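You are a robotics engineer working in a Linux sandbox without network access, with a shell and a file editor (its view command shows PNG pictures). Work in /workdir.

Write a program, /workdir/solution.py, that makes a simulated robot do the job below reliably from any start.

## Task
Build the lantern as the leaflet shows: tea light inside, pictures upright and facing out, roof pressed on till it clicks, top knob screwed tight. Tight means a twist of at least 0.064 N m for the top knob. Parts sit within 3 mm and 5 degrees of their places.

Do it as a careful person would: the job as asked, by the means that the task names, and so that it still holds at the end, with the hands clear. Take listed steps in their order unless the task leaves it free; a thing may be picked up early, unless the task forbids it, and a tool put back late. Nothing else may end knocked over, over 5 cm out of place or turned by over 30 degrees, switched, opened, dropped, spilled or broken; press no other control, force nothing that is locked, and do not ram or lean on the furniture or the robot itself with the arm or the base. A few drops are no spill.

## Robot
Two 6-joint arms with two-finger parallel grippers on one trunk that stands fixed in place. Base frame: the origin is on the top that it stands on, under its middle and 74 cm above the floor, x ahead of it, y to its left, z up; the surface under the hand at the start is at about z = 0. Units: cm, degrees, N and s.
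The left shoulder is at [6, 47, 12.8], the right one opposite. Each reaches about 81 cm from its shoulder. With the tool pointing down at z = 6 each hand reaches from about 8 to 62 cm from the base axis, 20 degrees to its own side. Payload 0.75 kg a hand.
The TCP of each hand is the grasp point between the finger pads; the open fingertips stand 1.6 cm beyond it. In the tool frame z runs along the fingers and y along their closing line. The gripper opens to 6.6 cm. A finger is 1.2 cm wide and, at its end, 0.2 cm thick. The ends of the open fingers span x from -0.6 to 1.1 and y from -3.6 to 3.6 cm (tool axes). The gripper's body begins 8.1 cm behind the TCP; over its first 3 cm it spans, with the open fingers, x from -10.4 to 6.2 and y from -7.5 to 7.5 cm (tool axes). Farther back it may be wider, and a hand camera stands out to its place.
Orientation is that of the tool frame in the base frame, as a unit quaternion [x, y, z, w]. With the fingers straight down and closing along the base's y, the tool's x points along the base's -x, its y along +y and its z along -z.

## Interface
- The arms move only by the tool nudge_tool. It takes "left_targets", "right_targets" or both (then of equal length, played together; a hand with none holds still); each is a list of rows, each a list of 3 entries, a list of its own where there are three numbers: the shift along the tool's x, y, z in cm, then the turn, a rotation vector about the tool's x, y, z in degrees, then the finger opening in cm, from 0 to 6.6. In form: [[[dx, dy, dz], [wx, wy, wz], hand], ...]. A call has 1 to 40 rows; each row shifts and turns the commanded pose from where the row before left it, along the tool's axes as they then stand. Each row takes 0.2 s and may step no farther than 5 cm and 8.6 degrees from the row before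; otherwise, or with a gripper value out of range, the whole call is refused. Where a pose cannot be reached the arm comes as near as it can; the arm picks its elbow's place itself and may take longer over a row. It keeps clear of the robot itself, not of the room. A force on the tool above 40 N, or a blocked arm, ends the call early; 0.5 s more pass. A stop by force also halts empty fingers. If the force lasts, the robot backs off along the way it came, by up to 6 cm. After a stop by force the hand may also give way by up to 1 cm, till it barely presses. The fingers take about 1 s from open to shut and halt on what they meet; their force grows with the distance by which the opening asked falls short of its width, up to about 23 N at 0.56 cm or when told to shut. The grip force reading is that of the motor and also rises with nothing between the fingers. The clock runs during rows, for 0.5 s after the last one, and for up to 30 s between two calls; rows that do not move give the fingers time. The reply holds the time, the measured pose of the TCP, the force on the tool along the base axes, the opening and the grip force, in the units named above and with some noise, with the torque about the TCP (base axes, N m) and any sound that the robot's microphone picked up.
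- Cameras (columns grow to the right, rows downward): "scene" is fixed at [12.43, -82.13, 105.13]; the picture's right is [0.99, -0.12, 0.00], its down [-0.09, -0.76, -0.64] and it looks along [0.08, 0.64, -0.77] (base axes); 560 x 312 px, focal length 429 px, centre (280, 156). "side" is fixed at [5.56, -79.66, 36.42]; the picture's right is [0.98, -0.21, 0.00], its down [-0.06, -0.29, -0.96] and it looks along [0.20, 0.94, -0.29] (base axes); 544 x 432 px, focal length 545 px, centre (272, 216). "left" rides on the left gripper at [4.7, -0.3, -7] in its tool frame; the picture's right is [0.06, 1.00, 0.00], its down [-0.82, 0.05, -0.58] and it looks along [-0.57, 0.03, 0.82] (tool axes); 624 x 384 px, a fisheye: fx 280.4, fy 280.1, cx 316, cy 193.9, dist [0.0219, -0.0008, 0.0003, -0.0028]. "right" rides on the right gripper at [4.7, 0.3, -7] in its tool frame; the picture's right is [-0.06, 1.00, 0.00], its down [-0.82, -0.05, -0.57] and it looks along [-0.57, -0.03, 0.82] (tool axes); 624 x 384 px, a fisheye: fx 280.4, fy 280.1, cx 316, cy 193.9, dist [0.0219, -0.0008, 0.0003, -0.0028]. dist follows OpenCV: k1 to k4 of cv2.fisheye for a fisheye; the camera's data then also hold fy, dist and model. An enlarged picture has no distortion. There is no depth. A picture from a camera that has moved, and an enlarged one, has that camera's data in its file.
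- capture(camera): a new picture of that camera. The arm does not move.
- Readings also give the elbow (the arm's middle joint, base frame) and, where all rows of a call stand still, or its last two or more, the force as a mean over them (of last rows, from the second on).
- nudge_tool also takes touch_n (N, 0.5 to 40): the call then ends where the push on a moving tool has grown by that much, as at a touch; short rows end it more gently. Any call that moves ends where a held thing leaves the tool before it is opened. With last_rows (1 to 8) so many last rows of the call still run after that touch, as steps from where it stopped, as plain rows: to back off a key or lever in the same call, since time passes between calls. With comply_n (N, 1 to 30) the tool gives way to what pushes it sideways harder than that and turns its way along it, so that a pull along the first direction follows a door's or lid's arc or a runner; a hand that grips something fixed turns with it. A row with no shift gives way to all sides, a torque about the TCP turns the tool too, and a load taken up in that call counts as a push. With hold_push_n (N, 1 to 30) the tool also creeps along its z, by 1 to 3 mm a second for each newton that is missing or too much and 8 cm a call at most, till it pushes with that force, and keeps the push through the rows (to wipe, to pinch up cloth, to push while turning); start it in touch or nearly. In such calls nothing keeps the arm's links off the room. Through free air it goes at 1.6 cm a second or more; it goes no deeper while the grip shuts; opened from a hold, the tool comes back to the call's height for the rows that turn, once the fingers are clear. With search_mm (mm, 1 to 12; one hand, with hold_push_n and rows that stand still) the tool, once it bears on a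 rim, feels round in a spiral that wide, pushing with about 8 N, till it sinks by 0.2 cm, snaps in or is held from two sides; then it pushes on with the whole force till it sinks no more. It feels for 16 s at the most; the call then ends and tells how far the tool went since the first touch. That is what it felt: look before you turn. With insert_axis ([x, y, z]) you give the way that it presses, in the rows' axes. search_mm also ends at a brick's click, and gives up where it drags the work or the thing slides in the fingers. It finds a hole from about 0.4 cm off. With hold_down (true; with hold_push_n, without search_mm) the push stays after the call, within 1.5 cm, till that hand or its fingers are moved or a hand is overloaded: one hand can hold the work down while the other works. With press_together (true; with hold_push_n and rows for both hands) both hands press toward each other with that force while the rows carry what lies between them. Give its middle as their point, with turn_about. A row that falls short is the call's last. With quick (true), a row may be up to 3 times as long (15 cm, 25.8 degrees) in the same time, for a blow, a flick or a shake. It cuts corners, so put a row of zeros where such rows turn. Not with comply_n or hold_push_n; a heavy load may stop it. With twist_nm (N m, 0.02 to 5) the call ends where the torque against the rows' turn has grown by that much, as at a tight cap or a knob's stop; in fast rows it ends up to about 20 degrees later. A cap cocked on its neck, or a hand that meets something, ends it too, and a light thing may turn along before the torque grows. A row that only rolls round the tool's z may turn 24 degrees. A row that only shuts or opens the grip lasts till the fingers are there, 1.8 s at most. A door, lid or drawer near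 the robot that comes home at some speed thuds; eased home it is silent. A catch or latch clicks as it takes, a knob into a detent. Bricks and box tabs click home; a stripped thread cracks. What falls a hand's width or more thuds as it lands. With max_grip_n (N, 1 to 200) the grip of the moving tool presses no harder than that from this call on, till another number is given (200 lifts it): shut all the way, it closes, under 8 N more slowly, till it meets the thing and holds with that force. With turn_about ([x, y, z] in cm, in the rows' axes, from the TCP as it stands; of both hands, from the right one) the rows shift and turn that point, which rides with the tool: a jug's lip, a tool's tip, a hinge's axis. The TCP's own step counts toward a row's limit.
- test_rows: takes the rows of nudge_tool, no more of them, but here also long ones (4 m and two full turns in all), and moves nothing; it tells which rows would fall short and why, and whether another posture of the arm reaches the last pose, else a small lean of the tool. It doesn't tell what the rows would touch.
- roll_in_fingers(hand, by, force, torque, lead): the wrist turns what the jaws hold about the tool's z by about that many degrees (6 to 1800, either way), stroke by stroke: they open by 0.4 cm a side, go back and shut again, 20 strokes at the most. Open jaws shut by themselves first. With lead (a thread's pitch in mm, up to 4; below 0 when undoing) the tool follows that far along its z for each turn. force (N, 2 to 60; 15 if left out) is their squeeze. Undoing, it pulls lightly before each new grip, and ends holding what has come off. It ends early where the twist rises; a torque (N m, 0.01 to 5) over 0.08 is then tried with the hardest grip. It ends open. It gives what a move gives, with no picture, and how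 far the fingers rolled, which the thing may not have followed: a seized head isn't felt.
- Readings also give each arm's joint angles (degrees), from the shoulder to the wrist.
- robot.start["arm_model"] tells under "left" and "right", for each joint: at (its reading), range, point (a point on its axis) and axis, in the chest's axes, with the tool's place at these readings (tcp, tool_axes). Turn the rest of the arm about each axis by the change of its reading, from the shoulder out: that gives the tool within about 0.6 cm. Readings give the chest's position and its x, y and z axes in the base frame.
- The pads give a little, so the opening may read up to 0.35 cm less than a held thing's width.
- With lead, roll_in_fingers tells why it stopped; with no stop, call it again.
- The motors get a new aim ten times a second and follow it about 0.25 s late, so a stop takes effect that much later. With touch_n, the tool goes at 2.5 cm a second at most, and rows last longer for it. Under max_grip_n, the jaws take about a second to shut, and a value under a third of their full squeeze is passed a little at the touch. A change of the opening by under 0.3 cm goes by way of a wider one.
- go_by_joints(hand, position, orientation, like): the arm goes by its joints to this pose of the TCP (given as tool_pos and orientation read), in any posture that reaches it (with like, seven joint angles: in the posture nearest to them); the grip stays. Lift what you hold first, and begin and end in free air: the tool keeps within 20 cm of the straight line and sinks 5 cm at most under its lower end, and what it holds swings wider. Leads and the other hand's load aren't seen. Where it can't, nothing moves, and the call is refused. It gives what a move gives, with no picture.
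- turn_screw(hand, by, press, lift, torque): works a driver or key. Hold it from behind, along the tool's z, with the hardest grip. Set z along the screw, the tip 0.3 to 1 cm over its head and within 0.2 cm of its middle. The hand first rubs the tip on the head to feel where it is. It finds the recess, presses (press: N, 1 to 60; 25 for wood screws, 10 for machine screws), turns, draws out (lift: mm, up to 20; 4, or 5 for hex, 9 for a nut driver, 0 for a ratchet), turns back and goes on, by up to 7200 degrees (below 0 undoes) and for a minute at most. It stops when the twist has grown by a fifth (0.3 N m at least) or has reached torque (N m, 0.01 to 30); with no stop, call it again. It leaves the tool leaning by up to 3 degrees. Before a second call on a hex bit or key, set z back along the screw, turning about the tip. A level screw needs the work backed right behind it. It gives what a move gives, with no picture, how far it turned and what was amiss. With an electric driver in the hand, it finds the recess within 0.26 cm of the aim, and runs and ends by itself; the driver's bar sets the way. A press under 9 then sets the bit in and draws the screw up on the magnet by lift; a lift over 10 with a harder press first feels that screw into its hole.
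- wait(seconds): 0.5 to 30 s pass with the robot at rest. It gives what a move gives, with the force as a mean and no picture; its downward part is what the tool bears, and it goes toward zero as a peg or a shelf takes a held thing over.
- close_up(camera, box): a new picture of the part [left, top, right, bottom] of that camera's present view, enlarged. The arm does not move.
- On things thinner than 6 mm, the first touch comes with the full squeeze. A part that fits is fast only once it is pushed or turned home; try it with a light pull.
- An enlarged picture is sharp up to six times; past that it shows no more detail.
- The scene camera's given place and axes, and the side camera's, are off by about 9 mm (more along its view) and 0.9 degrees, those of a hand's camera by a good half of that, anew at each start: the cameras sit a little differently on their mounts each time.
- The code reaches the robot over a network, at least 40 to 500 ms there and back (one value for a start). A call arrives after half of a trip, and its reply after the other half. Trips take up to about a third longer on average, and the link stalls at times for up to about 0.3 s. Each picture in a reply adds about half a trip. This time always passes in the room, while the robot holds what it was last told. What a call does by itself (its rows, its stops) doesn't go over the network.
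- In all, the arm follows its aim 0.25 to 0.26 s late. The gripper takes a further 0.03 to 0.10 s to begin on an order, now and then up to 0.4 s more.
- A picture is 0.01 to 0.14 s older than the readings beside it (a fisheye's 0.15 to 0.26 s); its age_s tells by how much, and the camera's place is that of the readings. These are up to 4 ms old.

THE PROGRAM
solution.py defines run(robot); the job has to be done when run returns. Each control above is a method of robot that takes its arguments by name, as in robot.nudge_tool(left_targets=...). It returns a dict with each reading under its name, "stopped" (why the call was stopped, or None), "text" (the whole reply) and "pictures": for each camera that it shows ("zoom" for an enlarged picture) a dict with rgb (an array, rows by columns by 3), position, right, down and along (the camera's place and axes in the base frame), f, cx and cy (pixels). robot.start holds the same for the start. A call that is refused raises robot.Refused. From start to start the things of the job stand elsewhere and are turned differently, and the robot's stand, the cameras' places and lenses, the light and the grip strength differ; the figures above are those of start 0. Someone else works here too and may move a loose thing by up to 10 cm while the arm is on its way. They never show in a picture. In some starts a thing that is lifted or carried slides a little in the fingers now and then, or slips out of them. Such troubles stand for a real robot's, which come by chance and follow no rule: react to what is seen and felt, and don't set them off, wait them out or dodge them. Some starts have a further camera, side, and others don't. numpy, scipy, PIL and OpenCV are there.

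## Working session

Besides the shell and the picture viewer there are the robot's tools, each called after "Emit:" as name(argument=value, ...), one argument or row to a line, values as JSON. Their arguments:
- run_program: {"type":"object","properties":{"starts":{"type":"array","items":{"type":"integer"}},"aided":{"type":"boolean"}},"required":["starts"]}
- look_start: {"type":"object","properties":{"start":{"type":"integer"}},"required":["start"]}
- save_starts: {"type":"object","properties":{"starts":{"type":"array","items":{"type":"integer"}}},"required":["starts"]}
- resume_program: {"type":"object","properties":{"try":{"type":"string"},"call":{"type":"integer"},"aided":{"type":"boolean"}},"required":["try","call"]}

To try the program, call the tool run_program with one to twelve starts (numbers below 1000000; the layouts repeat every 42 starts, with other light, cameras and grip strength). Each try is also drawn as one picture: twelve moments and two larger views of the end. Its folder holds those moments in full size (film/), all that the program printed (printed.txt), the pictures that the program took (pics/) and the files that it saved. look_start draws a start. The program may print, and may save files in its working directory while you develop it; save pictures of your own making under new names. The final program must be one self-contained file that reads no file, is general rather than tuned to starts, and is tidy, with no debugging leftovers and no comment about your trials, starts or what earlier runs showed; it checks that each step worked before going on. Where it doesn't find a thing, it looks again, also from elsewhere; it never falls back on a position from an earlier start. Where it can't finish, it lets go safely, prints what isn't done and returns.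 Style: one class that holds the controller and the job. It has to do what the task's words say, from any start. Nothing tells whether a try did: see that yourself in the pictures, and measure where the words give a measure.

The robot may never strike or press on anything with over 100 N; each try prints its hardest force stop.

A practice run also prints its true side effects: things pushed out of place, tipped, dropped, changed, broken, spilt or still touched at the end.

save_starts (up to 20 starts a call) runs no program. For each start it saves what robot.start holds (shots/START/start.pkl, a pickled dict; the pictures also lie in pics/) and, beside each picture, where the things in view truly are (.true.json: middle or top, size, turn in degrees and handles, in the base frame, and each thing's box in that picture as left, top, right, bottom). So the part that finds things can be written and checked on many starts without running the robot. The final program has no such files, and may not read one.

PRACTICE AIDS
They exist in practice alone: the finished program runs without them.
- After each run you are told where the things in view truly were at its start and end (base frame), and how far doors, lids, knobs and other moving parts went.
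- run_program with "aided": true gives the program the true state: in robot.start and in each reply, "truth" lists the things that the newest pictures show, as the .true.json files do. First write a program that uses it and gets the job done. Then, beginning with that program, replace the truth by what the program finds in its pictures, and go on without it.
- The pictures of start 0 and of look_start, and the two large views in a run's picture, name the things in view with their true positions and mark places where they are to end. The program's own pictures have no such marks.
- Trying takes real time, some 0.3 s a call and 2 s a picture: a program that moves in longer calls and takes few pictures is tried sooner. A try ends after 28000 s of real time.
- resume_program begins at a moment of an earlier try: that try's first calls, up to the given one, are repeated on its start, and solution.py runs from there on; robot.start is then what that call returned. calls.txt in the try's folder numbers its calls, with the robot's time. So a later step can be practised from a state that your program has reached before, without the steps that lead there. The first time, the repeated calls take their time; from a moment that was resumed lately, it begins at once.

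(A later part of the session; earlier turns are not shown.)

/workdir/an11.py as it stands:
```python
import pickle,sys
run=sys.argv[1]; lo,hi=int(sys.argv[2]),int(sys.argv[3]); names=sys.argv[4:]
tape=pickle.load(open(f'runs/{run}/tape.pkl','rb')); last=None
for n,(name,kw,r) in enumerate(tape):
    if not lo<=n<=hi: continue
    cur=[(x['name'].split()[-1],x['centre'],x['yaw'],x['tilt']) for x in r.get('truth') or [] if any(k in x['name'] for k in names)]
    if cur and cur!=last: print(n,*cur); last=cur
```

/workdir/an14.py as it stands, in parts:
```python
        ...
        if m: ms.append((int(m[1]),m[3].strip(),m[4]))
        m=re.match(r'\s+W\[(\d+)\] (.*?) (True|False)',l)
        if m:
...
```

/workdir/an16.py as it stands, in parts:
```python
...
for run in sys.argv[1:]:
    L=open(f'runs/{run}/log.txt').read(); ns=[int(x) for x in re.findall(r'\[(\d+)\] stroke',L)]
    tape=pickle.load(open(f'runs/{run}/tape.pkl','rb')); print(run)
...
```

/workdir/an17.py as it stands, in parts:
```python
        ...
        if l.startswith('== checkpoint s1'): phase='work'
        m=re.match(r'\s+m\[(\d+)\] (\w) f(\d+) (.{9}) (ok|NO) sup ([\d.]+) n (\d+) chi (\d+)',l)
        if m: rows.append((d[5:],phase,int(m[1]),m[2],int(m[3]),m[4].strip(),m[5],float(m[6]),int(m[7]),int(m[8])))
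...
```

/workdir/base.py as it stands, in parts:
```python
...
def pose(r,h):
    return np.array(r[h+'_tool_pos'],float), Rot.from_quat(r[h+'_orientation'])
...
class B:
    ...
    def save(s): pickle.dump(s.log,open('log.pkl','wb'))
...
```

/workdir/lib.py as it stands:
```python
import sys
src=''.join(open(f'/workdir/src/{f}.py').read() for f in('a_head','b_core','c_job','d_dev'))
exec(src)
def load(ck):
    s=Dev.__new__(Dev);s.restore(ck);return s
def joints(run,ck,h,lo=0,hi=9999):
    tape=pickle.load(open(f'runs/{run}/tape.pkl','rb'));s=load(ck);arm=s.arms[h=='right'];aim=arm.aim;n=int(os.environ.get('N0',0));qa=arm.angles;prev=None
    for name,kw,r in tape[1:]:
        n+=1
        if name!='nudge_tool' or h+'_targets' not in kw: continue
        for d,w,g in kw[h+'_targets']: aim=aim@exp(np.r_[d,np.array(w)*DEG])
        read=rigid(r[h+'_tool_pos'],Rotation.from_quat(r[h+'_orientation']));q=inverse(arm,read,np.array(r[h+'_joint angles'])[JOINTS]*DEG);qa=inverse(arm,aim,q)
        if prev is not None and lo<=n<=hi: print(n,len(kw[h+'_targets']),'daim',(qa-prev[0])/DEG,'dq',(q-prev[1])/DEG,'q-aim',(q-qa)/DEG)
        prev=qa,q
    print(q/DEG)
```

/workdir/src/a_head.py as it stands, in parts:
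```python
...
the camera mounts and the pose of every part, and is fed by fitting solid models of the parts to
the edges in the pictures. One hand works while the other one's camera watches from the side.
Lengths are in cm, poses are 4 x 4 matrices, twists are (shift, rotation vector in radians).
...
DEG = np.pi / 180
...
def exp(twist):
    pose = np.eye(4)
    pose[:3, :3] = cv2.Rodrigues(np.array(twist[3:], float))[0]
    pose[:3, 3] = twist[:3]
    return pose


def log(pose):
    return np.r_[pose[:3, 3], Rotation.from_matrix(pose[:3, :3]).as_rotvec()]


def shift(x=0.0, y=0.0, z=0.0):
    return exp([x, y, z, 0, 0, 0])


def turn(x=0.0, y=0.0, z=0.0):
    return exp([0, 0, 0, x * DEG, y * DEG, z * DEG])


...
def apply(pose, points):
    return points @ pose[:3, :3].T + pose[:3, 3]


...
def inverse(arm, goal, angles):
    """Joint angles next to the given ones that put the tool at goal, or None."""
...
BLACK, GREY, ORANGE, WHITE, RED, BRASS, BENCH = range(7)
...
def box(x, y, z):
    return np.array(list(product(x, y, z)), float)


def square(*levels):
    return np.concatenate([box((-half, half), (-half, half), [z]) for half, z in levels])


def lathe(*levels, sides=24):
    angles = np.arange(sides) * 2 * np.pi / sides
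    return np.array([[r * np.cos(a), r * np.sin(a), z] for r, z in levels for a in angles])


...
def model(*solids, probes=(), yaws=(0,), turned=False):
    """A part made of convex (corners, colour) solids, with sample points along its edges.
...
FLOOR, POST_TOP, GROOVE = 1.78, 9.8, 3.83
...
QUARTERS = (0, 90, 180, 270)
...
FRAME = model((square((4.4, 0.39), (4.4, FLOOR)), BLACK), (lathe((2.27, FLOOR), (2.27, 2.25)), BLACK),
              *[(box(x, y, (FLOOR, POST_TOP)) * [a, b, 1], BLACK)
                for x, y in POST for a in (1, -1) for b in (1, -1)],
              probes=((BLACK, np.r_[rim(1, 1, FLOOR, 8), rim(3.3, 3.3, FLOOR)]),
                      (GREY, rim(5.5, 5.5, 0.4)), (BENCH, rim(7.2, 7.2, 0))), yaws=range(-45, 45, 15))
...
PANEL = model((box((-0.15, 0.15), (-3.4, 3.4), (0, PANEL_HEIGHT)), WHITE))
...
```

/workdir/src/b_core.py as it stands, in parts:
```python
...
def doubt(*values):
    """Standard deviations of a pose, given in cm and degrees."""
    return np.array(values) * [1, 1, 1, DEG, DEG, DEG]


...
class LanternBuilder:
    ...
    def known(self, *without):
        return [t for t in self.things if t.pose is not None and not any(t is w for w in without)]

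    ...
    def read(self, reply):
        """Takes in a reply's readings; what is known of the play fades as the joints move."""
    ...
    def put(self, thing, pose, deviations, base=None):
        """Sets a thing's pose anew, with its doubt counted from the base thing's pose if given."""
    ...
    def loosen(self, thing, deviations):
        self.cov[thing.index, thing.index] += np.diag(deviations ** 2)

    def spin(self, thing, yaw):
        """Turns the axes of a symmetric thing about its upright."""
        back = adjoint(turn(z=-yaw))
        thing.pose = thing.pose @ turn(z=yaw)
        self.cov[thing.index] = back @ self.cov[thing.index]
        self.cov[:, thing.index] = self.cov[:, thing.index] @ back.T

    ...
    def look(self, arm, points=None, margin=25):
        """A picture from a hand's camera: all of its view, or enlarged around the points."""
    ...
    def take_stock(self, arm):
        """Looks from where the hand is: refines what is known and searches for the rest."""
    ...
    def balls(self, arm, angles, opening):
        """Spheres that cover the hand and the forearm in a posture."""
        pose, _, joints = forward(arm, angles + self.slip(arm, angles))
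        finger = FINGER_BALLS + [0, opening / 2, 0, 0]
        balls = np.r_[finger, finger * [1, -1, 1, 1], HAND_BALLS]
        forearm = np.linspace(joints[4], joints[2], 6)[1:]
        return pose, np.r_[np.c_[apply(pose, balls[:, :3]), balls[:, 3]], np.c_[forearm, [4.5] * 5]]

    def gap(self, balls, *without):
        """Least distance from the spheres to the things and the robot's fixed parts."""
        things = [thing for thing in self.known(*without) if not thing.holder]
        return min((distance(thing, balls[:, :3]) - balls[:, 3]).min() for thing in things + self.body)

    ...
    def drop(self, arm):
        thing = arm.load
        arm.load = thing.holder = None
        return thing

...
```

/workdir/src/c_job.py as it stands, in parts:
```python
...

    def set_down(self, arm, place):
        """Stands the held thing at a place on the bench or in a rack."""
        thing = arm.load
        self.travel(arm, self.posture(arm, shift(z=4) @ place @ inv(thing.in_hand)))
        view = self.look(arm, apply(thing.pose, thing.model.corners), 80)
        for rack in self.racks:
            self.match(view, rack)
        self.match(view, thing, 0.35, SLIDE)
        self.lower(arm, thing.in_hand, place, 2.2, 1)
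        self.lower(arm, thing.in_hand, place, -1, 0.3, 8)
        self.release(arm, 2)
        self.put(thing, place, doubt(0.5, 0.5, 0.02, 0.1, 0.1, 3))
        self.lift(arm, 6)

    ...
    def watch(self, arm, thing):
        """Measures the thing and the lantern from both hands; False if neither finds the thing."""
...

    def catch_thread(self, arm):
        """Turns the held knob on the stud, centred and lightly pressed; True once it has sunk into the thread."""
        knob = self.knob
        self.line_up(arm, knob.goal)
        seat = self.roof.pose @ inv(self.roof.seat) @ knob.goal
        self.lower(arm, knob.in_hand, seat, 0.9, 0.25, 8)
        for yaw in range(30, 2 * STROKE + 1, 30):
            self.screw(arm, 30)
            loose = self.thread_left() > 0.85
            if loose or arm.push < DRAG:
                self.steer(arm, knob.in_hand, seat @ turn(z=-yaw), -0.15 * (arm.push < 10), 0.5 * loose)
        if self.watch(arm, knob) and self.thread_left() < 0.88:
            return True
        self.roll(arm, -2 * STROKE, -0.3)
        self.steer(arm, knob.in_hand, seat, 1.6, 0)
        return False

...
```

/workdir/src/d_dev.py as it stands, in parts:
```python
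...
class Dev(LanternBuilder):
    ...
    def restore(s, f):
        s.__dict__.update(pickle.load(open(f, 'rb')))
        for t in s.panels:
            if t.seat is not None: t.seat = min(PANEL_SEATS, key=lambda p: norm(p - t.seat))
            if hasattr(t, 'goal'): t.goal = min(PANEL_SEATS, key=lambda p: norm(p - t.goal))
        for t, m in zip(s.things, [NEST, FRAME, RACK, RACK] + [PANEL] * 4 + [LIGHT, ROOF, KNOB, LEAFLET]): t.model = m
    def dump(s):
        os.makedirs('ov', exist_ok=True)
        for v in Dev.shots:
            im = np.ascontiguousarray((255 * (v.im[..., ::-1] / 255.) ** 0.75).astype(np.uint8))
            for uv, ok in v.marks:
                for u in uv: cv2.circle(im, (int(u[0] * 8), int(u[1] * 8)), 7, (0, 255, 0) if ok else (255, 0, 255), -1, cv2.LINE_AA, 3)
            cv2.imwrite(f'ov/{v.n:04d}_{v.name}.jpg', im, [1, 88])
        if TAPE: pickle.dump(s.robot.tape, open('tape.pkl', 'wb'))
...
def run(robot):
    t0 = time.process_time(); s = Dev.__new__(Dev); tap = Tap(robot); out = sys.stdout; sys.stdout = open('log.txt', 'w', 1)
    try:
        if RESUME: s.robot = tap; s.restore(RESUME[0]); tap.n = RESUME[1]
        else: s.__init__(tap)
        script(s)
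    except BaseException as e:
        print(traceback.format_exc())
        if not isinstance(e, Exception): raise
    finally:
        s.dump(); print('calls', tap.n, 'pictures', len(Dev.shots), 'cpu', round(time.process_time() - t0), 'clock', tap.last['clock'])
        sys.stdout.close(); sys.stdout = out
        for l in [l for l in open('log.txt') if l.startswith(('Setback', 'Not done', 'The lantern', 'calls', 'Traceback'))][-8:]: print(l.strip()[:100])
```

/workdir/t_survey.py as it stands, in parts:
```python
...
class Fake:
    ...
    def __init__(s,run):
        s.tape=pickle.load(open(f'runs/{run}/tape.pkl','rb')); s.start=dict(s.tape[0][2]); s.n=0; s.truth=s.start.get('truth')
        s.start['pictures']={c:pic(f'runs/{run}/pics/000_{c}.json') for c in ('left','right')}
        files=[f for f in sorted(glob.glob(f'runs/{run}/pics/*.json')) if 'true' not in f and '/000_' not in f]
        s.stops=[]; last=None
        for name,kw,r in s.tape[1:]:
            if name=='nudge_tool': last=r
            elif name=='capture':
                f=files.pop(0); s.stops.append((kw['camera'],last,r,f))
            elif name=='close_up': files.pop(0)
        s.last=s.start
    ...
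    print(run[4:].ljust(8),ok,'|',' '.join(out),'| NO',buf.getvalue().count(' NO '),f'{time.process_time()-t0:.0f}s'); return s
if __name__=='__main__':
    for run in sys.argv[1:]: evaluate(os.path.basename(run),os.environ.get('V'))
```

```bash
cd /workdir && grep -n -E "^##|Setback|^== |^  \[|spare" runs/032_start26/log.txt | cut -c1-260 | sed -n 28,70p; ls runs/032_start26/film | head -20; sed -n 283,292p runs/032_start26/calls.txt | cut -c1-200
```

```text
392:== checkpoint s5 call 232 clock 343.1
401:## [232] grasp panel right at [ 29.45 -20.11   0.39   0.23  -0.04 179.31] grip [  0.     0.87   7.99 123.13 123.13  -8.61]
429:## [256] line_up
461:## [278] leave [-0.02 -0.01  0.06 -0.01 -0.16  0.08]
471:== checkpoint s6 call 284 clock 416.8
480:## [284] look_out left [16. 14. 24.]
485:## [286] look_out right [ 16. -14.  24.]
486:  [287] nudge_tool: stopped in row 5 (right hand): the force on the tool passed its limit at 40 N (the readings are from after the stop); the commanded pose is now the measured one stops so far: 1, the hardest at 40 N | stopped in row 5 (right hand): the f
505:Setback: the right arm was stopped
506:== checkpoint b287 call 287 clock 428.0
531:## [289] look_out left [16. 14. 24.]
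532:  [290] nudge_tool: None stops so far: 1, the hardest at 40 N
537:## [291] look_out right [ 16. -14.  24.]
538:  [292] nudge_tool: None stops so far: 1, the hardest at 40 N
543:## [293] look_out left [26. 16. 22.]
544:  [294] nudge_tool: None stops so far: 1, the hardest at 40 N
550:## [295] look_out right [ 26. -16.  22.]
551:  [296] nudge_tool: None stops so far: 1, the hardest at 40 N
557:## [297] look_out left [28. 26. 23.]
558:  [298] nudge_tool: None stops so far: 1, the hardest at 40 N
563:## [299] look_out right [ 28. -26.  23.]
564:  [300] nudge_tool: None stops so far: 1, the hardest at 40 N
568:## [301] look_out left [14. 14. 25.]
569:  [302] nudge_tool: None stops so far: 1, the hardest at 40 N
575:## [303] look_out right [ 14. -14.  25.]
576:  [304] nudge_tool: None stops so far: 1, the hardest at 40 N
581:## [305] look_out left [20. 26. 24.]
582:  [306] nudge_tool: None stops so far: 1, the hardest at 40 N
583:  [307] nudge_tool: None stops so far: 1, the hardest at 40 N
589:## [308] look_out right [ 20. -26.  24.]
590:  [309] nudge_tool: None stops so far: 1, the hardest at 40 N
591:  [310] nudge_tool: None stops so far: 1, the hardest at 40 N
597:## [311] look_out left [16. 28. 26.]
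598:  [312] nudge_tool: None stops so far: 1, the hardest at 40 N
599:  [313] nudge_tool: None stops so far: 1, the hardest at 40 N
603:## [314] look_out right [ 16. -28.  26.]
604:  [315] nudge_tool: None stops so far: 1, the hardest at 40 N
607:## [316] look_out left [28. 14. 22.]
608:  [317] nudge_tool: None stops so far: 1, the hardest at 40 N
614:## [318] look_out right [ 28. -14.  22.]
615:  [319] nudge_tool: None stops so far: 1, the hardest at 40 N
621:## [320] look_out left [24. 34. 24.]
622:  [321] nudge_tool: None stops so far: 1, the hardest at 40 N
00_0s.png
01_41s.png
02_83s.png
03_119s.png
04_172s.png
05_242s.png
06_377s.png
07_540s.png
08_701s.png
09_822s.png
10_964s.png
11_1092s.png
283 417.1 s close_up
284 417.8 s close_up
285 425.7 s nudge_tool
286 425.9 s capture
287 428.0 s nudge_tool
288 428.2 s capture
289 428.8 s capture
290 431.7 s nudge_tool
291 431.9 s capture
292 436.6 s nudge_tool
```

```bash
cd /workdir && python3 - <<'E'
from PIL import Image
a=Image.open('runs/031_start21/ov/0046_right.jpg'); b=Image.open('runs/031_start21/ov/0055_right.jpg'); print(a.size,b.size)
W=Image.new('RGB',(1500,750)); W.paste(a.resize((750,750),Image.LANCZOS),(0,0)); W.paste(b.resize((750,750),Image.LANCZOS),(750,0)); W.save('/tmp/v.png')
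E
sed -n 478,506p runs/032_start26/log.txt | cut -c1-420 | grep -v "^     "
```

```text
(624, 624) (624, 624)
   TRUE top knob [11.3, 8.2, 1.7] yaw 101.0 tilt 0
   TRUE lantern frame [24.5, 5.0, 5.1] yaw -90.0 tilt 0
## [284] look_out left [16. 14. 24.]
   m[286] l f280 fingers   ok sup 0.82 n 48 chi 0 [-0.01  0.    0.01  0.02  0.03  0.  ]
   m[286] l f280 frame     ok sup 0.83 n 193 chi 15 [-0.44  0.17 -0.05  0.87  1.52  0.02]
   m[286] l f280 nest      ok sup 0.92 n 118 chi 19 [ 0.26 -0.08 -0.    0.06 -0.26 -0.08]
   m[286] l f280 rack      ok sup 0.81 n 26 chi 6 [ 0.14 -0.12  0.03 -0.03 -0.07 -0.16]
## [286] look_out right [ 16. -14.  24.]
  [287] nudge_tool: stopped in row 5 (right hand): the force on the tool passed its limit at 40 N (the readings are from after the stop); the commanded pose is now the measured one stops so far: 1, the hardest at 40 N | stopped in row 5 (right hand): the force on the tool passed its limit at 40 N (the readings are from after the stop); the commanded pose is now the measured one
   ind(thing)
   RuntimeError: the right arm was stopped
   
Setback: the right arm was stopped
== checkpoint b287 call 287 clock 428.0
```

View /tmp/v.png

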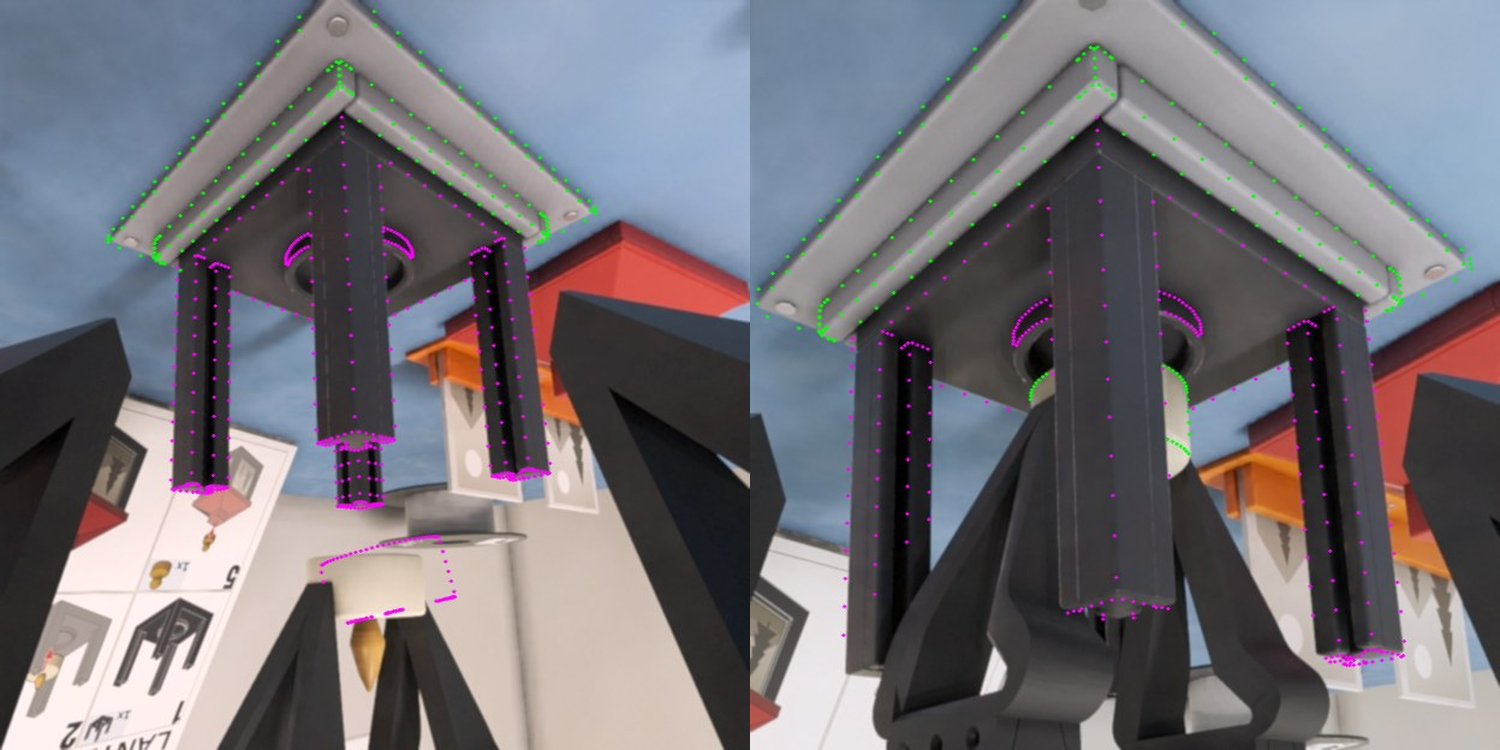

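```bash
cd /workdir && cat > an18.py <<'E'
exec(open('lib.py').read())
tape=pickle.load(open('runs/032_start26/tape.pkl','rb'))
s=load('runs/032_start26/ck_s6.pkl')
for n in (285,287):
    name,kw,r=tape[n]; print(n,[ (k,len(v)) for k,v in kw.items()])
    for h in('left','right'): print('  ',h,r[h+'_tool_pos'],r[h+'_joint angles'],r[h+'_wrist_force'],r[h+'_wrist_torque'],r[h+'_elbow'])
s.read(tape[285][2]); arm=s.arms[1]; L=s.arms[0]
aim=arm.aim; q=arm.angles
pb=s.balls(L,L.angles,L.opening)[1]
for i,(d,w,g) in enumerate(tape[287][1]['right_targets'][:12]):
    aim=aim@exp(np.r_[d,np.array(w)*DEG]); q=inverse(arm,aim,q); p,b=s.balls(arm,q,g)
    D=(norm(b[:,None,:3]-pb[:,:3],axis=2)-b[:,3:]-pb[:,3]); k=np.unravel_index(D.argmin(),D.shape)
    print(i+1,p[:3,3],q/DEG,'gap',round(s.gap(b),1),'apart',round(D.min(),1),k,g)
print(s.frame.pose[:3,3], pb[-8:])
s.read(tape[287][2]); print(arm.pose[:3,3])
E
python3 an18.py; python3 an11.py 032_start26 280 292 panel frame roof knob
```

```text
285 [('left_targets', 33)]
   left [15.54, 15.48, 24.56] [73.8, -2.4, 0.0, 89.7, -1.0, 97.7, -57.7] [-4.8, 8.8, -2.1] [-0.18, -0.34, 0.08] [7.26, 42.59, 42.9]
   right [22.08, 3.56, 13.45] [71.1, 32.1, 0.0, 61.4, 3.5, 80.5, -13.9] [3.6, -0.7, -3.8] [0.04, 0.31, -0.16] [12.98, -27.24, 35.01]
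287 [('right_targets', 25)]
   left [15.08, 15.05, 24.71] [74.5, -2.2, 0.0, 89.1, -0.6, 97.6, -59.7] [-0.9, 2.9, -0.6] [-0.3, -0.11, -0.03] [7.31, 42.33, 43.07]
   right [21.63, -0.05, 18.94] [70.6, 24.5, 0.0, 63.3, 2.5, 87.6, -14.3] [-0.2, -4.0, -1.9] [-0.36, 0.03, -0.01] [11.9, -30.25, 37.84]
1 [20.93  2.54 17.49] [ 72.2   26.66  63.18   3.83  81.83 -15.65] gap 6.1 apart -2.1 (np.int64(13), np.int64(3)) 6.6
2 [20.78  1.04 20.38] [ 71.97  22.75  63.99   3.5   84.16 -16.09] gap 8.9 apart -1.3 (np.int64(13), np.int64(12)) 6.6
3 [20.63 -0.47 23.26] [ 71.72  19.26  63.93   3.2   86.93 -16.56] gap 11.8 apart -0.6 (np.int64(13), np.int64(12)) 6.6
4 [20.47 -1.98 26.15] [ 71.44  16.23  63.01   2.92  90.12 -17.06] gap 14.6 apart 1.6 (np.int64(13), np.int64(12)) 6.6
5 [19.87 -3.7  28.28] [ 71.56  12.45  64.41   2.74  91.72 -18.16] gap 15.9 apart 4.2 (np.int64(13), np.int64(12)) 6.6
6 [19.27 -5.42 30.41] [ 71.68   8.99  65.14   2.57  93.68 -19.25] gap 16.2 apart 5.8 (np.int64(13), np.int64(17)) 6.6
7 [18.67 -7.13 32.54] [ 71.8    5.84  65.21   2.42  95.97 -20.33] gap 16.6 apart 7.3 (np.int64(13), np.int64(17)) 6.6
8 [17.85 -9.55 34.6 ] [ 71.97   1.42  66.79   2.16  98.05 -21.97] gap 16.9 apart 9.9 (np.int64(13), np.int64(17)) 6.6
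9 [ 17.04 -11.97  36.66] [ 72.16  -2.59  67.48   1.92 100.6  -23.6 ] gap 18.5 apart 12.7 (np.int64(13), np.int64(17)) 6.6
10 [ 16.35 -14.06  37.9 ] [ 72.32  -6.08  68.88   1.66 102.27 -25.24] gap 19.3 apart 15.1 (np.int64(13), np.int64(17)) 6.6
11 [ 15.67 -16.15  39.14] [ 72.51  -9.36  69.78   1.41 104.22 -26.87] gap 19.2 apart 17.6 (np.int64(13), np.int64(17)) 6.6
12 [ 15.15 -17.8   39.77] [ 72.68 -11.99  71.07   1.16 105.45 -28.51] gap 19.4 apart 19.4 (np.int64(13), np.int64(17)) 6.6
[24.88  4.85 -0.03] [[18.26 17.46 32.54  1.6 ]
 [14.81 13.35 39.47  4.  ]
 [14.46 13.04 44.45  5.  ]
 [13.01 18.85 44.14  4.5 ]
 [11.56 24.67 43.85  4.5 ]
 [10.11 30.48 43.56  4.5 ]
 [ 8.66 36.3  43.28  4.5 ]
 [ 7.21 42.12 42.99  4.5 ]]
[22.02 -0.14 19.09]
280 ('panel', [24.5, 8.8, 5.8], -180.0, 0) ('panel', [28.3, 5.0, 5.8], 90.0, 0) ('panel', [24.5, 1.2, 5.8], 0.0, 0) ('panel', [20.7, 4.9, 5.8], -90.0, 0) ('roof', [40.5, 42.8, 2.8], -90.0, 0) ('knob', [11.3, 8.2, 1.7], 101.0, 0) ('frame', [24.5, 5.0, 5.1], -90.0, 0)
```

```bash
cd /workdir && rm -rf src_bak4 && cp -r src src_bak4 && cat > t_est.py <<'E'
"""Replays the estimator on taped runs (events from log.txt) to compare variants."""
exec(open('lib.py').read())
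import glob,json,sys,io,contextlib
from PIL import Image
def pic(f):
    d=json.load(open(f)); d['rgb']=np.array(Image.open(f[:-5]+'.png').convert('RGB')); return d
class Fake:
    Refused=KeyError
    def __init__(s,run):
        s.tape=pickle.load(open(f'runs/{run}/tape.pkl','rb')); s.n=0
        files=[f for f in sorted(glob.glob(f'runs/{run}/pics/*.json'),key=lambda f:int(os.path.basename(f).split('_')[0])) if 'true' not in f and '/000_' not in f]
        s.files={n:f for n,f in zip([n for n,t in enumerate(s.tape) if t[0] in('capture','close_up')],files)}
    def shot(s,**kw):
        s.n+=1; name,k,r=s.tape[s.n]; assert k['camera']==kw['camera'],(s.n,k,kw); r=dict(r); r['pictures']={'zoom' if name=='close_up' else k['camera']:pic(s.files[s.n])}; return r
    capture=close_up=shot
class Rep(Dev):
    def match(s,view,thing,*a,**k):
        ok=LanternBuilder.match(s,view,thing,*a,**k); s.note(view,thing,ok); return ok
    def note(s,view,thing,ok):
        t,c,sup=LAST['out']; chi=t@np.linalg.solve(LAST['prior'],t)
        if sup>0: s.rows.append((s.robot.n,s.stage,view.arm is s.worker,thing.name,ok,sup,chi))
        if sup>0: print(f'   m[{s.robot.n}] {view.arm.name[0]} {thing.name:9s} {"ok" if ok else "NO"} sup {sup:.2f} chi {chi:.0f}',np.r_[t[:3],t[3:]/DEG])
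    def upto(s,n):
        rob=s.robot
        while rob.n<n:
            rob.n+=1; name,kw,r=rob.tape[rob.n]
            if name!='nudge_tool': continue
            arm=s.arms['right_targets' in kw]; g=kw[arm.name+'_targets'][-1][2]
            if arm.load and g>0:
                if arm.load is s.knob: raise StopIteration
                pose,thing=arm.load.pose,s.drop(arm); s.put(thing,pose,doubt(0.15,0.15,0.2,1.5,1.5,1.5),s.frame)
            s.read(r); arm.grip=g
            if g==0 and s.taking and s.taking[0] is arm:
                thing=s.taking[1]; s.taking=None; arm.load,thing.holder=thing,arm; held=inv(arm.pose)@thing.pose
                s.put(thing,arm.pose@shift(y=-held[1,3])@held,doubt(0.1,0.1,0.1,1.5,1.5,1.5))
    def seated(s,thing):
        thing.seat=thing.goal; s.put(thing,s.frame.pose@thing.seat,doubt(0.06,0.06,0.04,0.3,0.3,0.3),s.frame)
def replay(run,cls,verbose=False):
    s=cls.__new__(cls); s.restore(f'runs/{run}/ck_s1.pkl'); s.robot=rob=Fake(run); s.rows=[]; s.errs=[]; s.taking=None; s.worker=None; s.stage=1
    if hasattr(s,'prepare'): s.prepare()
    L=open(f'runs/{run}/log.txt').read().split('== checkpoint s1 call ')[1].split('\n'); rob.n=int(L[0].split()[0]); thing=None; leaving=False
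    with contextlib.redirect_stdout(sys.stdout if verbose else io.StringIO()):
      try:
        for l in L[1:]:
            if l.startswith(('Setback','   Traceback')) or 'set_down' in l and l.startswith('##') or 'catch_thread' in l: break
            m=re.match(r'## \[(\d+)\] grasp (.*) (left|right) at \[(.*?)\]',l)
            if m:
                s.upto(int(m[1])); v=np.array(m[4].split(),float); T=exp(np.r_[v[:3],v[3:]*DEG]); arm=s.worker=s.arms[m[3]=='right']
                c=[t for t in s.known() if t.name==m[2]]
                if not c: break
                thing=min(c,key=lambda t:norm((t.pose-T)[:3,3]))
                R=inv(thing.pose)@T; s.spin(thing,np.arctan2(R[1,0],R[0,0])/DEG if thing.model is not PANEL else 0); s.taking=arm,thing
                nxt=f'runs/{run}/ck_s{s.stage+1}.pkl'
                if not os.path.exists(nxt): break
                thing.goal=getattr(pickle.load(open(nxt,'rb'))['things'][[t is thing for t in s.things].index(True)],'goal',None)
                if thing.goal is None: break
            m=re.match(r'   m\[(\d+)\] (\w) f(\d+)',l)
            if m and int(m[1])>rob.n:
                n=int(m[1]); arm=s.arms[m[2]=='r']
                if rob.tape[n][0]=='capture': s.upto(n-1); s.take_stock(arm)
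                elif s.taking and s.taking[0] is arm and all(t[1].get(arm.name+'_targets',[[0,0,1]])[-1][2]>0 for t in rob.tape[rob.n+1:n]):
                    s.upto(n-1); view=s.look(arm,apply(thing.pose,thing.model.corners))
                    for rack in s.racks: s.match(view,rack)
                    s.loosen(thing,doubt(0.1,0.1,0,0,0,0.5)); s.match(view,thing,0.45,doubt(1,1,0,0,0,8))
            m=re.match(r'   W\[(\d+)\]',l)
            if m:
                n=int(m[1]); s.upto(n-2)
                try: s.watch(s.worker,thing)
                except RuntimeError as e: s.errs.append((n,s.stage,'unframed',9,9,9,9)); continue
                tr=rob.tape[n][2].get('truth') or []; fr=[t for t in tr if 'frame' in t['name']]
                mid=apply(thing.pose,thing.model.middle); c=[t for t in tr if thing.name.split()[-1] in t['name']]
                if fr and c:
                    est=(mid-apply(s.frame.pose,FRAME.middle)); yaw=(np.arctan2(s.frame.pose[1,0],s.frame.pose[0,0])/DEG+45)%90-45
                    est=s.frame.pose[:3,:3].T@est; k=round((np.arctan2(s.frame.pose[1,0],s.frame.pose[0,0])/DEG)/90)*90; est=apply(turn(z=k+fr[0]['yaw']+90),est)
                    e=min((est-(np.array(t['centre'])-fr[0]['centre']) for t in c),key=norm); s.errs.append((n,s.stage,thing.name,*e,thing.holder is not None)); print('   ERR',e)
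            if l.startswith('== checkpoint s'):
                s.stage+=1; s.upto(int(l.split()[4])); s.seated(thing)
            Dev.shots.clear()
      except StopIteration: pass
    return s.rows,s.errs
exec(open('variants.py').read())
if __name__=='__main__':
    cls=globals()[sys.argv[1]]; out={}
    for run in sys.argv[2:]:
        out[run]=replay(os.path.basename(run),cls,os.environ.get('V'))
    if not os.environ.get('V'): pickle.dump(out,open(f'/tmp/est_{sys.argv[1]}.pkl','wb'))
E
cat > variants.py <<'E'
class V0(Rep): pass
E
time V=1 python3 t_est.py V0 runs/031_start21 | head -50
```

```text
   m[25] l rack      ok sup 0.82 chi 1 [-0.06 -0.02 -0.01  0.23  0.23  0.02]
   m[25] l tea light ok sup 0.95 chi 1 [-0.03 -0.08 -0.01 -0.21 -0.27 -0.16]
   m[30] l rack      ok sup 0.78 chi 0 [ 0.03 -0.01 -0.02 -0.06  0.02  0.01]
   m[30] l tea light ok sup 0.95 chi 0 [-0.01 -0.    0.02  0.04  0.13  0.06]
   m[35] l rack      ok sup 0.74 chi 0 [ 0.01 -0.01  0.01  0.01  0.01  0.05]
   m[35] l tea light ok sup 0.94 chi 0 [-0.03 -0.01  0.01  0.05  0.03  0.02]
   m[45] l nest      ok sup 0.79 chi 1 [ 0.08  0.1   0.12 -0.05 -0.48 -0.14]
   m[45] l frame     ok sup 0.80 chi 0 [ 0.05  0.01  0.02 -0.03  0.12  0.1 ]
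   m[45] l tea light ok sup 0.86 chi 0 [-0.02  0.01 -0.   -0.3   0.53 -0.  ]
   m[46] r nest      ok sup 0.82 chi 2 [-0.06 -0.3   0.29  0.44  0.23 -0.49]
   m[46] r frame     NO sup 0.83 chi 9 [ 0.14  0.19 -0.3  -0.18  0.15 -0.1 ]
   m[46] r tea light NO sup 0.24 chi 14 [-1.1  -0.01 -0.45 -6.57 -9.25 -0.  ]
   W[46] tea light True [-0.    0.08 10.55  0.12  0.59  0.5 ] hand [0.36 0.01 2.37] [ -0.52   0.36 -57.29]
   ERR [ 0.02 -0.02  0.14]
   m[54] l nest      ok sup 0.97 chi 0 [-0.02 -0.03  0.09 -0.04 -0.18 -0.13]
   m[54] l frame     ok sup 0.85 chi 2 [ 0.05  0.   -0.02 -0.06 -0.05  0.03]
   m[54] l tea light ok sup 0.88 chi 0 [-0.    0.    0.01  0.05 -0.09  0.  ]
   m[55] r nest      ok sup 0.88 chi 1 [-0.   -0.03 -0.   -0.14  0.09 -0.14]
   WIDE frame
   m[55] r frame     ok sup 0.89 chi 9 [ 0.09  0.15 -0.28 -0.94  0.67 -0.02]
   m[55] r tea light ok sup 0.98 chi 15 [-0.04 -0.01 -0.1   0.07 -0.16 -0.03]
   W[55] tea light True [-0.12 -0.19  1.68  1.26 -0.77  1.29] hand [0.37 0.01 2.38] [ -0.46   0.31 -57.29]
   ERR [-0.25 -0.24  0.26]
   m[66] l nest      ok sup 0.93 chi 0 [ 0.06  0.05  0.03  0.05 -0.16 -0.04]
   m[66] l frame     ok sup 0.74 chi 5 [-0.07 -0.15  0.18  0.94 -0.59  0.28]
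   m[66] l tea light ok sup 0.96 chi 2 [ 0.02  0.1   0.09 -0.9   1.45  0.  ]
   m[67] r nest      ok sup 0.86 chi 3 [-0.02 -0.04  0.09  0.03  0.02 -0.02]
   m[67] r frame     ok sup 0.83 chi 3 [ 0.11  0.13 -0.15  0.69 -0.41  0.15]
   m[67] r tea light ok sup 0.94 chi 48 [ 0.04 -0.05 -0.27  0.05 -0.41 -0.  ]
   W[67] tea light True [-0.11 -0.14  0.14 -0.06  0.5   1.63] hand [ 0.34 -0.36 11.96] [ -0.65   1.53 -57.27]
   ERR [-0.09 -0.13  0.13]
   m[70] l rack      ok sup 0.91 chi 0 [-0.08 -0.    0.1  -0.18  0.07 -0.03]
   m[70] l panel     ok sup 1.00 chi 2 [ 0.   -0.08 -0.07 -0.01  0.06  0.09]
   m[77] l rack      ok sup 0.93 chi 4 [-0.02 -0.02  0.08 -0.09 -0.54  0.02]
   m[77] l panel     ok sup 1.00 chi 3 [-0.    0.01 -0.06 -0.03 -0.22  0.09]
   m[82] l rack      ok sup 0.93 chi 0 [-0.04 -0.05 -0.03 -0.02  0.09 -0.02]
   m[82] l panel     ok sup 0.97 chi 2 [ 0.01 -0.05 -0.05 -0.21 -0.01 -0.23]
   m[91] l nest      ok sup 0.84 chi 2 [ 0.09  0.08  0.1  -0.24 -0.47 -0.22]
   m[91] l frame     ok sup 0.84 chi 3 [-0.18 -0.15  0.07  0.31  0.76  0.32]
   m[91] l panel     ok sup 0.99 chi 0 [ 0.01 -0.06 -0.02 -0.08 -0.12  0.15]
   m[92] r nest      ok sup 0.87 chi 3 [ 0.09 -0.08 -0.21 -0.11 -0.01 -0.74]
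   m[92] r frame     ok sup 0.95 chi 13 [-0.03 -0.    0.11  0.36 -0.22  0.3 ]
   m[92] r panel     ok sup 0.49 chi 0 [ 0.01  0.    0.07  0.82 -0.73  0.57]
   W[92] panel True [ 0.09 -0.14 10.78 -0.12 -0.11  0.39] hand [-0.75  0.02  7.8 ] [  0.1   -0.13 -57.3 ]
   ERR [ 0.01 -0.03  0.11]
   m[95] l nest      ok sup 0.81 chi 2 [ 0.    0.07 -0.01 -0.08 -0.17 -0.08]
   m[95] l frame     ok sup 0.60 chi 4 [-0.03 -0.22  0.03 -0.24  1.53 -1.9 ]
   m[95] l panel     ok sup 1.00 chi 0 [ 0.   -0.01 -0.   -0.07 -0.03 -0.06]
   m[96] r nest      ok sup 0.89 chi 1 [-0.    0.02  0.03 -0.02  0.05  0.1 ]
   m[96] r frame     ok sup 0.95 chi 5 [ 0.    0.03  0.05  0.16 -0.15  0.03]Traceback (most recent call last):
  File "/workdir/t_est.py", line 85, in <module>
    out[run]=replay(os.path.basename(run),cls,os.environ.get('V'))
             ~~~~~~^^^^^^^^^^^^^^^^^^^^^^^^^^^^^^^^^^^^^^^^^^^^^^^
  File "/workdir/t_est.py", line 68, in replay
    try: s.watch(s.worker,thing)
         ~~~~~~~^^^^^^^^^^^^^^^^
  File "<string>", line 1470, in watch
  File "<string>", line 1160, in watch
  File "/workdir/t_est.py", line 18, in match
    ok=LanternBuilder.match(s,view,thing,*a,**k); s.note(view,thing,ok); return ok
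                                                  ~~~~~~^^^^^^^^^^^^^^^
  File "/workdir/t_est.py", line 22, in note
    if sup>0: print(f'   m[{s.robot.n}] {view.arm.name[0]} {thing.name:9s} {"ok" if ok else "NO"} sup {sup:.2f} chi {chi:.0f}',np.r_[t[:3],t[3:]/DEG])
              ~~~~~^^^^^^^^^^^^^^^^^^^^^^^^^^^^^^^^^^^^^^^^^^^^^^^^^^^^^^^^^^^^^^^^^^^^^^^^^^^^^^^^^^^^^^^^^^^^^^^^^^^^^^^^^^^^^^^^^^^^^^^^^^^^^^^^^^^
BrokenPipeError: [Errno 32] Broken pipe

real	0m19.982s
user	0m27.952s
sys	0m0.269s
```

```bash
cd /workdir && cat > variants.py <<'E'
class V0(Rep): pass
class V1(Rep):
    def refresh(s):
        super().refresh(); s.nest.pose=s.frame.pose
    def match(s,view,thing,*a,**k):
        if thing is s.nest: return False
        return super().match(view,thing,*a,**k)
STAND=model((square((6.19, 0), (6.19, 0.39)), GREY),
             *[(apply(turn(z=yaw), box((4.47, 4.97), (-4.97, 4.97), (0.39, 1.15))), GREY) for yaw in QUARTERS],(square((4.4, 0.39), (4.4, FLOOR)), BLACK), (lathe((2.27, FLOOR), (2.27, 2.25)), BLACK),
              *[(box(x, y, (FLOOR, POST_TOP)) * [a, b, 1], BLACK)
                for x, y in POST for a in (1, -1) for b in (1, -1)])
class V2(Rep):
    def prepare(s): s.nest.pose=None; s.frame.model=STAND
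    def match(s,view,thing,*a,**k):
        if thing is s.nest: return False
        return super().match(view,thing,*a,**k)
E
cat > est_sum.py <<'E'
import pickle,sys,numpy as np
np.set_printoptions(suppress=True,precision=3,linewidth=200)
for v in sys.argv[1:]:
    out=pickle.load(open(f'/tmp/est_{v}.pkl','rb')); R=[(k[-11:],*r) for k,(rows,e) in out.items() for r in rows]; E=[(k[-11:],*r) for k,(rows,e) in out.items() for r in e]
    print('==',v,len(out),'runs; unframed',[e[:2] for e in E if e[3]=='unframed'])
    for name in('frame','tea light','panel','roof','top knob'):
        for w in(True,False):
            r=[x for x in R if x[4]==name and x[3]==w]
            if r: print(f'  {name:9s}','worker ' if w else 'watcher',len(r),'NO',sum(not x[5] for x in r),'sup',np.percentile([x[6] for x in r],[2,10,50]).round(2),'chi',np.percentile([x[7] for x in r],[50,90,99,100]).round())
    for name in('tea light','panel','roof'):
        for held in (True,False):
            e=np.array([x[4:7] for x in E if x[3]==name and x[7]==held]); m=np.median(e,0); d=np.linalg.norm((e-m)[:,:2],axis=1)
            print(f'  ERR {name:9s}','held' if held else 'free',len(e),'median',m,'xy',np.percentile(d,[50,90,100]),'z',np.percentile(abs(e[:,2]-m[2]),[50,90,100]))
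E
RUNS="runs/032_start{19,24,26,27,28,29,30,32,33,34,35} runs/031_start{20,21,22,23,25,7,14,16}"; RUNS=$(eval echo $RUNS); export OMP_NUM_THREADS=1 OPENBLAS_NUM_THREADS=1
(python3 t_est.py V0 $RUNS > /tmp/v0.log 2>&1; python3 t_est.py V2 $RUNS > /tmp/v2.log 2>&1) & python3 t_est.py V1 $RUNS > /tmp/v1.log 2>&1; wait; tail -3 /tmp/v?.log; python3 est_sum.py V0 V1 V2
```

```text
Still running in the background as job /tmp/bash_jobs.1000/498dabb7463d (pid 7548).
```

```bash
cd /workdir && n=$(grep -n "Setback: the panel sticks" runs/032_start19/log.txt | head -1 | cut -d: -f1); sed -n "$((n-48)),$((n-14))p" runs/032_start19/log.txt | cut -c1-150; grep -n -E "Setback|^  \[|route spare" runs/032_start31/log.txt | cut -c1-250
```

```text
    st[161] -0.20 off [ 0.13  0.02  9.2   0.23  0.04 -0.17] lag [-0.1  -0.29  0.06] F [-1.6, 3.1, 0.6] 0.19
    st[162] -0.20 off [-0.06 -0.1   9.13 -0.12  0.27 -0.16] lag [-0.17 -0.16 -0.07] F [0.7, 0.8, 1.9] 0.19
    st[163] -0.20 off [-0.1  -0.14  8.98 -0.23  0.38 -0.03] lag [-0.22 -0.13 -0.12] F [0.0, -1.0, 2.9] 0.19
    st[164] -0.20 off [-0.1  -0.06  8.82 -0.24  0.38 -0.02] lag [-0.2  -0.09 -0.16] F [0.2, -1.7, 3.4] 0.19
   m[165] l f741 nest      ok sup 0.99 n 39 chi 0 [ 0.03  0.04 -0.03  0.06  0.02  0.12]
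   m[165] l f741 frame     ok sup 0.79 n 376 chi 0 [-0.03 -0.01  0.05 -0.1  -0.06  0.07]
   m[165] l f741 panel     ok sup 0.89 n 32 chi 0 [ 0.    0.04 -0.    0.34 -0.01  0.01]
   m[166] r f500 nest      ok sup 0.85 n 185 chi 2 [-0.04 -0.    0.02  0.1  -0.15 -0.05]
   m[166] r f500 frame     ok sup 0.75 n 338 chi 0 [ 0.08  0.03 -0.04 -0.07  0.07 -0.07]
   m[166] r f500 panel     NO sup 0.45 n 58 chi 3 [ 0.09  0.23 -0.65  3.32 -0.11  0.11]
   W[166] panel True [-0.16  0.    8.81  0.11  0.41 -0.14] hand [-0.48  0.01  7.71] [ -1.03   0.07 -57.29]
    st[167] -0.30 off [-0.11 -0.05  8.53  0.11  0.06 -0.24] lag [-0.25 -0.03 -0.18] F [1.4, -0.6, 4.1] 0.19
    st[168] -0.30 off [-0.05 -0.12  8.21 -0.13  0.06 -0.22] lag [-0.33 -0.03 -0.16] F [2.4, -1.3, 3.6] 0.19
    st[169] -0.30 off [-0.04 -0.13  7.93 -0.13  0.06  0.26] lag [-0.4  -0.   -0.17] F [0.7, -0.5, 3.8] 0.19
    st[170] -0.30 off [ 0.02 -0.11  7.55 -0.14  0.06  0.41] lag [-0.45 -0.04 -0.09] F [1.7, -1.5, 3.9] 0.19
    st[171] -0.20 off [ 0.04 -0.09  7.42 -0.03  0.06  0.3 ] lag [-0.5  -0.08 -0.16] F [1.4, -2.0, 3.2] 0.19
   m[172] l f684 nest      ok sup 0.94 n 45 chi 0 [-0.03 -0.    0.03 -0.07  0.05 -0.08]
   m[172] l f684 frame     ok sup 0.79 n 371 chi 0 [-0.09 -0.02  0.01 -0.12 -0.3   0.53]
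   m[172] l f684 panel     ok sup 1.00 n 32 chi 1 [-0.01  0.02 -0.01  0.2   0.1   0.14]
   m[173] r f545 nest      ok sup 0.78 n 192 chi 2 [-0.02 -0.02  0.02  0.08 -0.18 -0.03]
   m[173] r f545 frame     ok sup 0.75 n 311 chi 0 [ 0.04  0.05  0.03  0.07 -0.37  0.4 ]
   m[173] r f545 panel     NO sup 0.32 n 43 chi 3 [ 0.08  0.28 -0.65  3.14  0.3   0.08]
   W[173] panel True [ 0.01 -0.15  7.37  0.26  0.12  0.29] hand [-0.45  0.    7.73] [ -1.23   0.17 -57.28]
    st[174] -0.80 off [ 0.03 -0.17  6.61  0.13 -0.23  0.11] lag [-0.62 -0.07 -0.21] F [0.5, -0.6, 4.6] 0.19
    st[175] -0.80 off [-0.04 -0.16  5.99 -0.01  0.23  0.05] lag [-0.71 -0.06 -0.38] F [1.2, -1.7, 6.6] 0.19
    st[176] -0.80 off [-0.04 -0.09  5.26 -0.14  0.46 -0.01] lag [-0.72 -0.08 -0.45] F [2.1, 0.4, 7.0] 0.19
    st[177] -0.80 off [-0.01 -0.01  4.4  -0.05  0.34  0.05] lag [-0.7  -0.1  -0.39] F [2.4, -1.4, 5.4] 0.19
    st[178] -0.80 off [-0.01  0.07  3.59  0.05 -0.13 -0.01] lag [-0.63 -0.05 -0.37] F [1.4, -2.6, 6.4] 0.19
    st[179] -0.80 off [-0.04  0.1   2.74  0.14 -0.13 -0.07] lag [-0.58 -0.01 -0.33] F [1.6, -2.0, 5.3] 0.19
    st[180] -0.80 off [-0.03  0.11  1.89  0.12 -0.13 -0.24] lag [-0.52  0.02 -0.27] F [1.1, -0.5, 4.9] 0.19
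    st[181] -0.80 off [ 0.01  0.13  1.1   0.21 -0.25 -0.19] lag [-0.46  0.02 -0.28] F [0.2, -0.9, 4.5] 0.19
    st[182] -0.60 off [-0.09  0.13  0.65 -0.04  0.2  -0.16] lag [-0.36  0.07 -0.43] F [0.4, -1.9, 12.6] 0.19
    st[183] -0.33 off [-0.15  0.14  0.62 -0.16  0.54 -0.26] lag [-0.25  0.12 -0.73] F [-1.2, -1.8, 16.3] 0.19
## [183] leave [-0.15  0.14  0.62 -0.16  0.54 -0.26]
   Traceback (most recent call last):
91:  route spare right -0.8
112:Setback: the frame can't be seen in its place
141:Setback: the left arm can't reach
163:Setback: the frame can't be seen in its place
192:Setback: the left arm can't reach
214:Setback: the frame can't be seen in its place
243:Setback: the left arm can't reach
264:Setback: the frame can't be seen in its place
327:Setback: the left arm was stopped
355:Setback: the left arm was stopped
474:  [136] nudge_tool: stopped in row 3 (left hand): the force on the tool passed its limit at 40 N (the readings are from after the stop); the commanded pose is now the measured one stops so far: 1, the hardest at 40 N | stopped in row 3 (left hand
491:Setback: the left arm was stopped
501:  [137] nudge_tool: None stops so far: 1, the hardest at 40 N
503:  [138] nudge_tool: None stops so far: 1, the hardest at 40 N
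505:  [139] nudge_tool: None stops so far: 1, the hardest at 40 N
507:  [140] nudge_tool: None stops so far: 1, the hardest at 40 N
524:  [142] nudge_tool: None stops so far: 1, the hardest at 40 N
525:  [143] nudge_tool: None stops so far: 1, the hardest at 40 N
533:  [146] nudge_tool: None stops so far: 1, the hardest at 40 N
543:  [149] nudge_tool: None stops so far: 1, the hardest at 40 N
560:Setback: the left arm was stopped
570:  [150] nudge_tool: None stops so far: 1, the hardest at 40 N
572:  [151] nudge_tool: None stops so far: 1, the hardest at 40 N
590:Setback: the left arm was stopped
591:  [152] nudge_tool: None stops so far: 1, the hardest at 40 N
592:  [153] nudge_tool: None stops so far: 1, the hardest at 40 N
613:Setback: the frame can't be seen in its place
623:  [156] nudge_tool: None stops so far: 1, the hardest at 40 N
643:Setback: the left arm can't reach
645:  [157] nudge_tool: None stops so far: 1, the hardest at 40 N
648:  [159] nudge_tool: None stops so far: 1, the hardest at 40 N
650:  [160] nudge_tool: None stops so far: 1, the hardest at 40 N
652:  [161] nudge_tool: None stops so far: 1, the hardest at 40 N
654:  [162] nudge_tool: None stops so far: 1, the hardest at 40 N
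656:  [163] nudge_tool: None stops so far: 1, the hardest at 40 N
658:  [164] nudge_tool: None stops so far: 1, the hardest at 40 N
660:  [165] nudge_tool: None stops so far: 1, the hardest at 40 N
662:  [166] nudge_tool: None stops so far: 1, the hardest at 40 N
664:  [167] nudge_tool: None stops so far: 1, the hardest at 40 N
666:  [168] nudge_tool: None stops so far: 1, the hardest at 40 N
668:  [169] nudge_tool: None stops so far: 1, the hardest at 40 N
670:  [170] nudge_tool: None stops so far: 1, the hardest at 40 N
672:  [171] nudge_tool: None stops so far: 1, the hardest at 40 N
673:  [172] nudge_tool: None stops so far: 1, the hardest at 40 N
674:  [173] nudge_tool: None stops so far: 1, the hardest at 40 N
676:  [174] nudge_tool: None stops so far: 1, the hardest at 40 N
678:  [175] nudge_tool: None stops so far: 1, the hardest at 40 N
679:  [176] nudge_tool: None stops so far: 1, the hardest at 40 N
```

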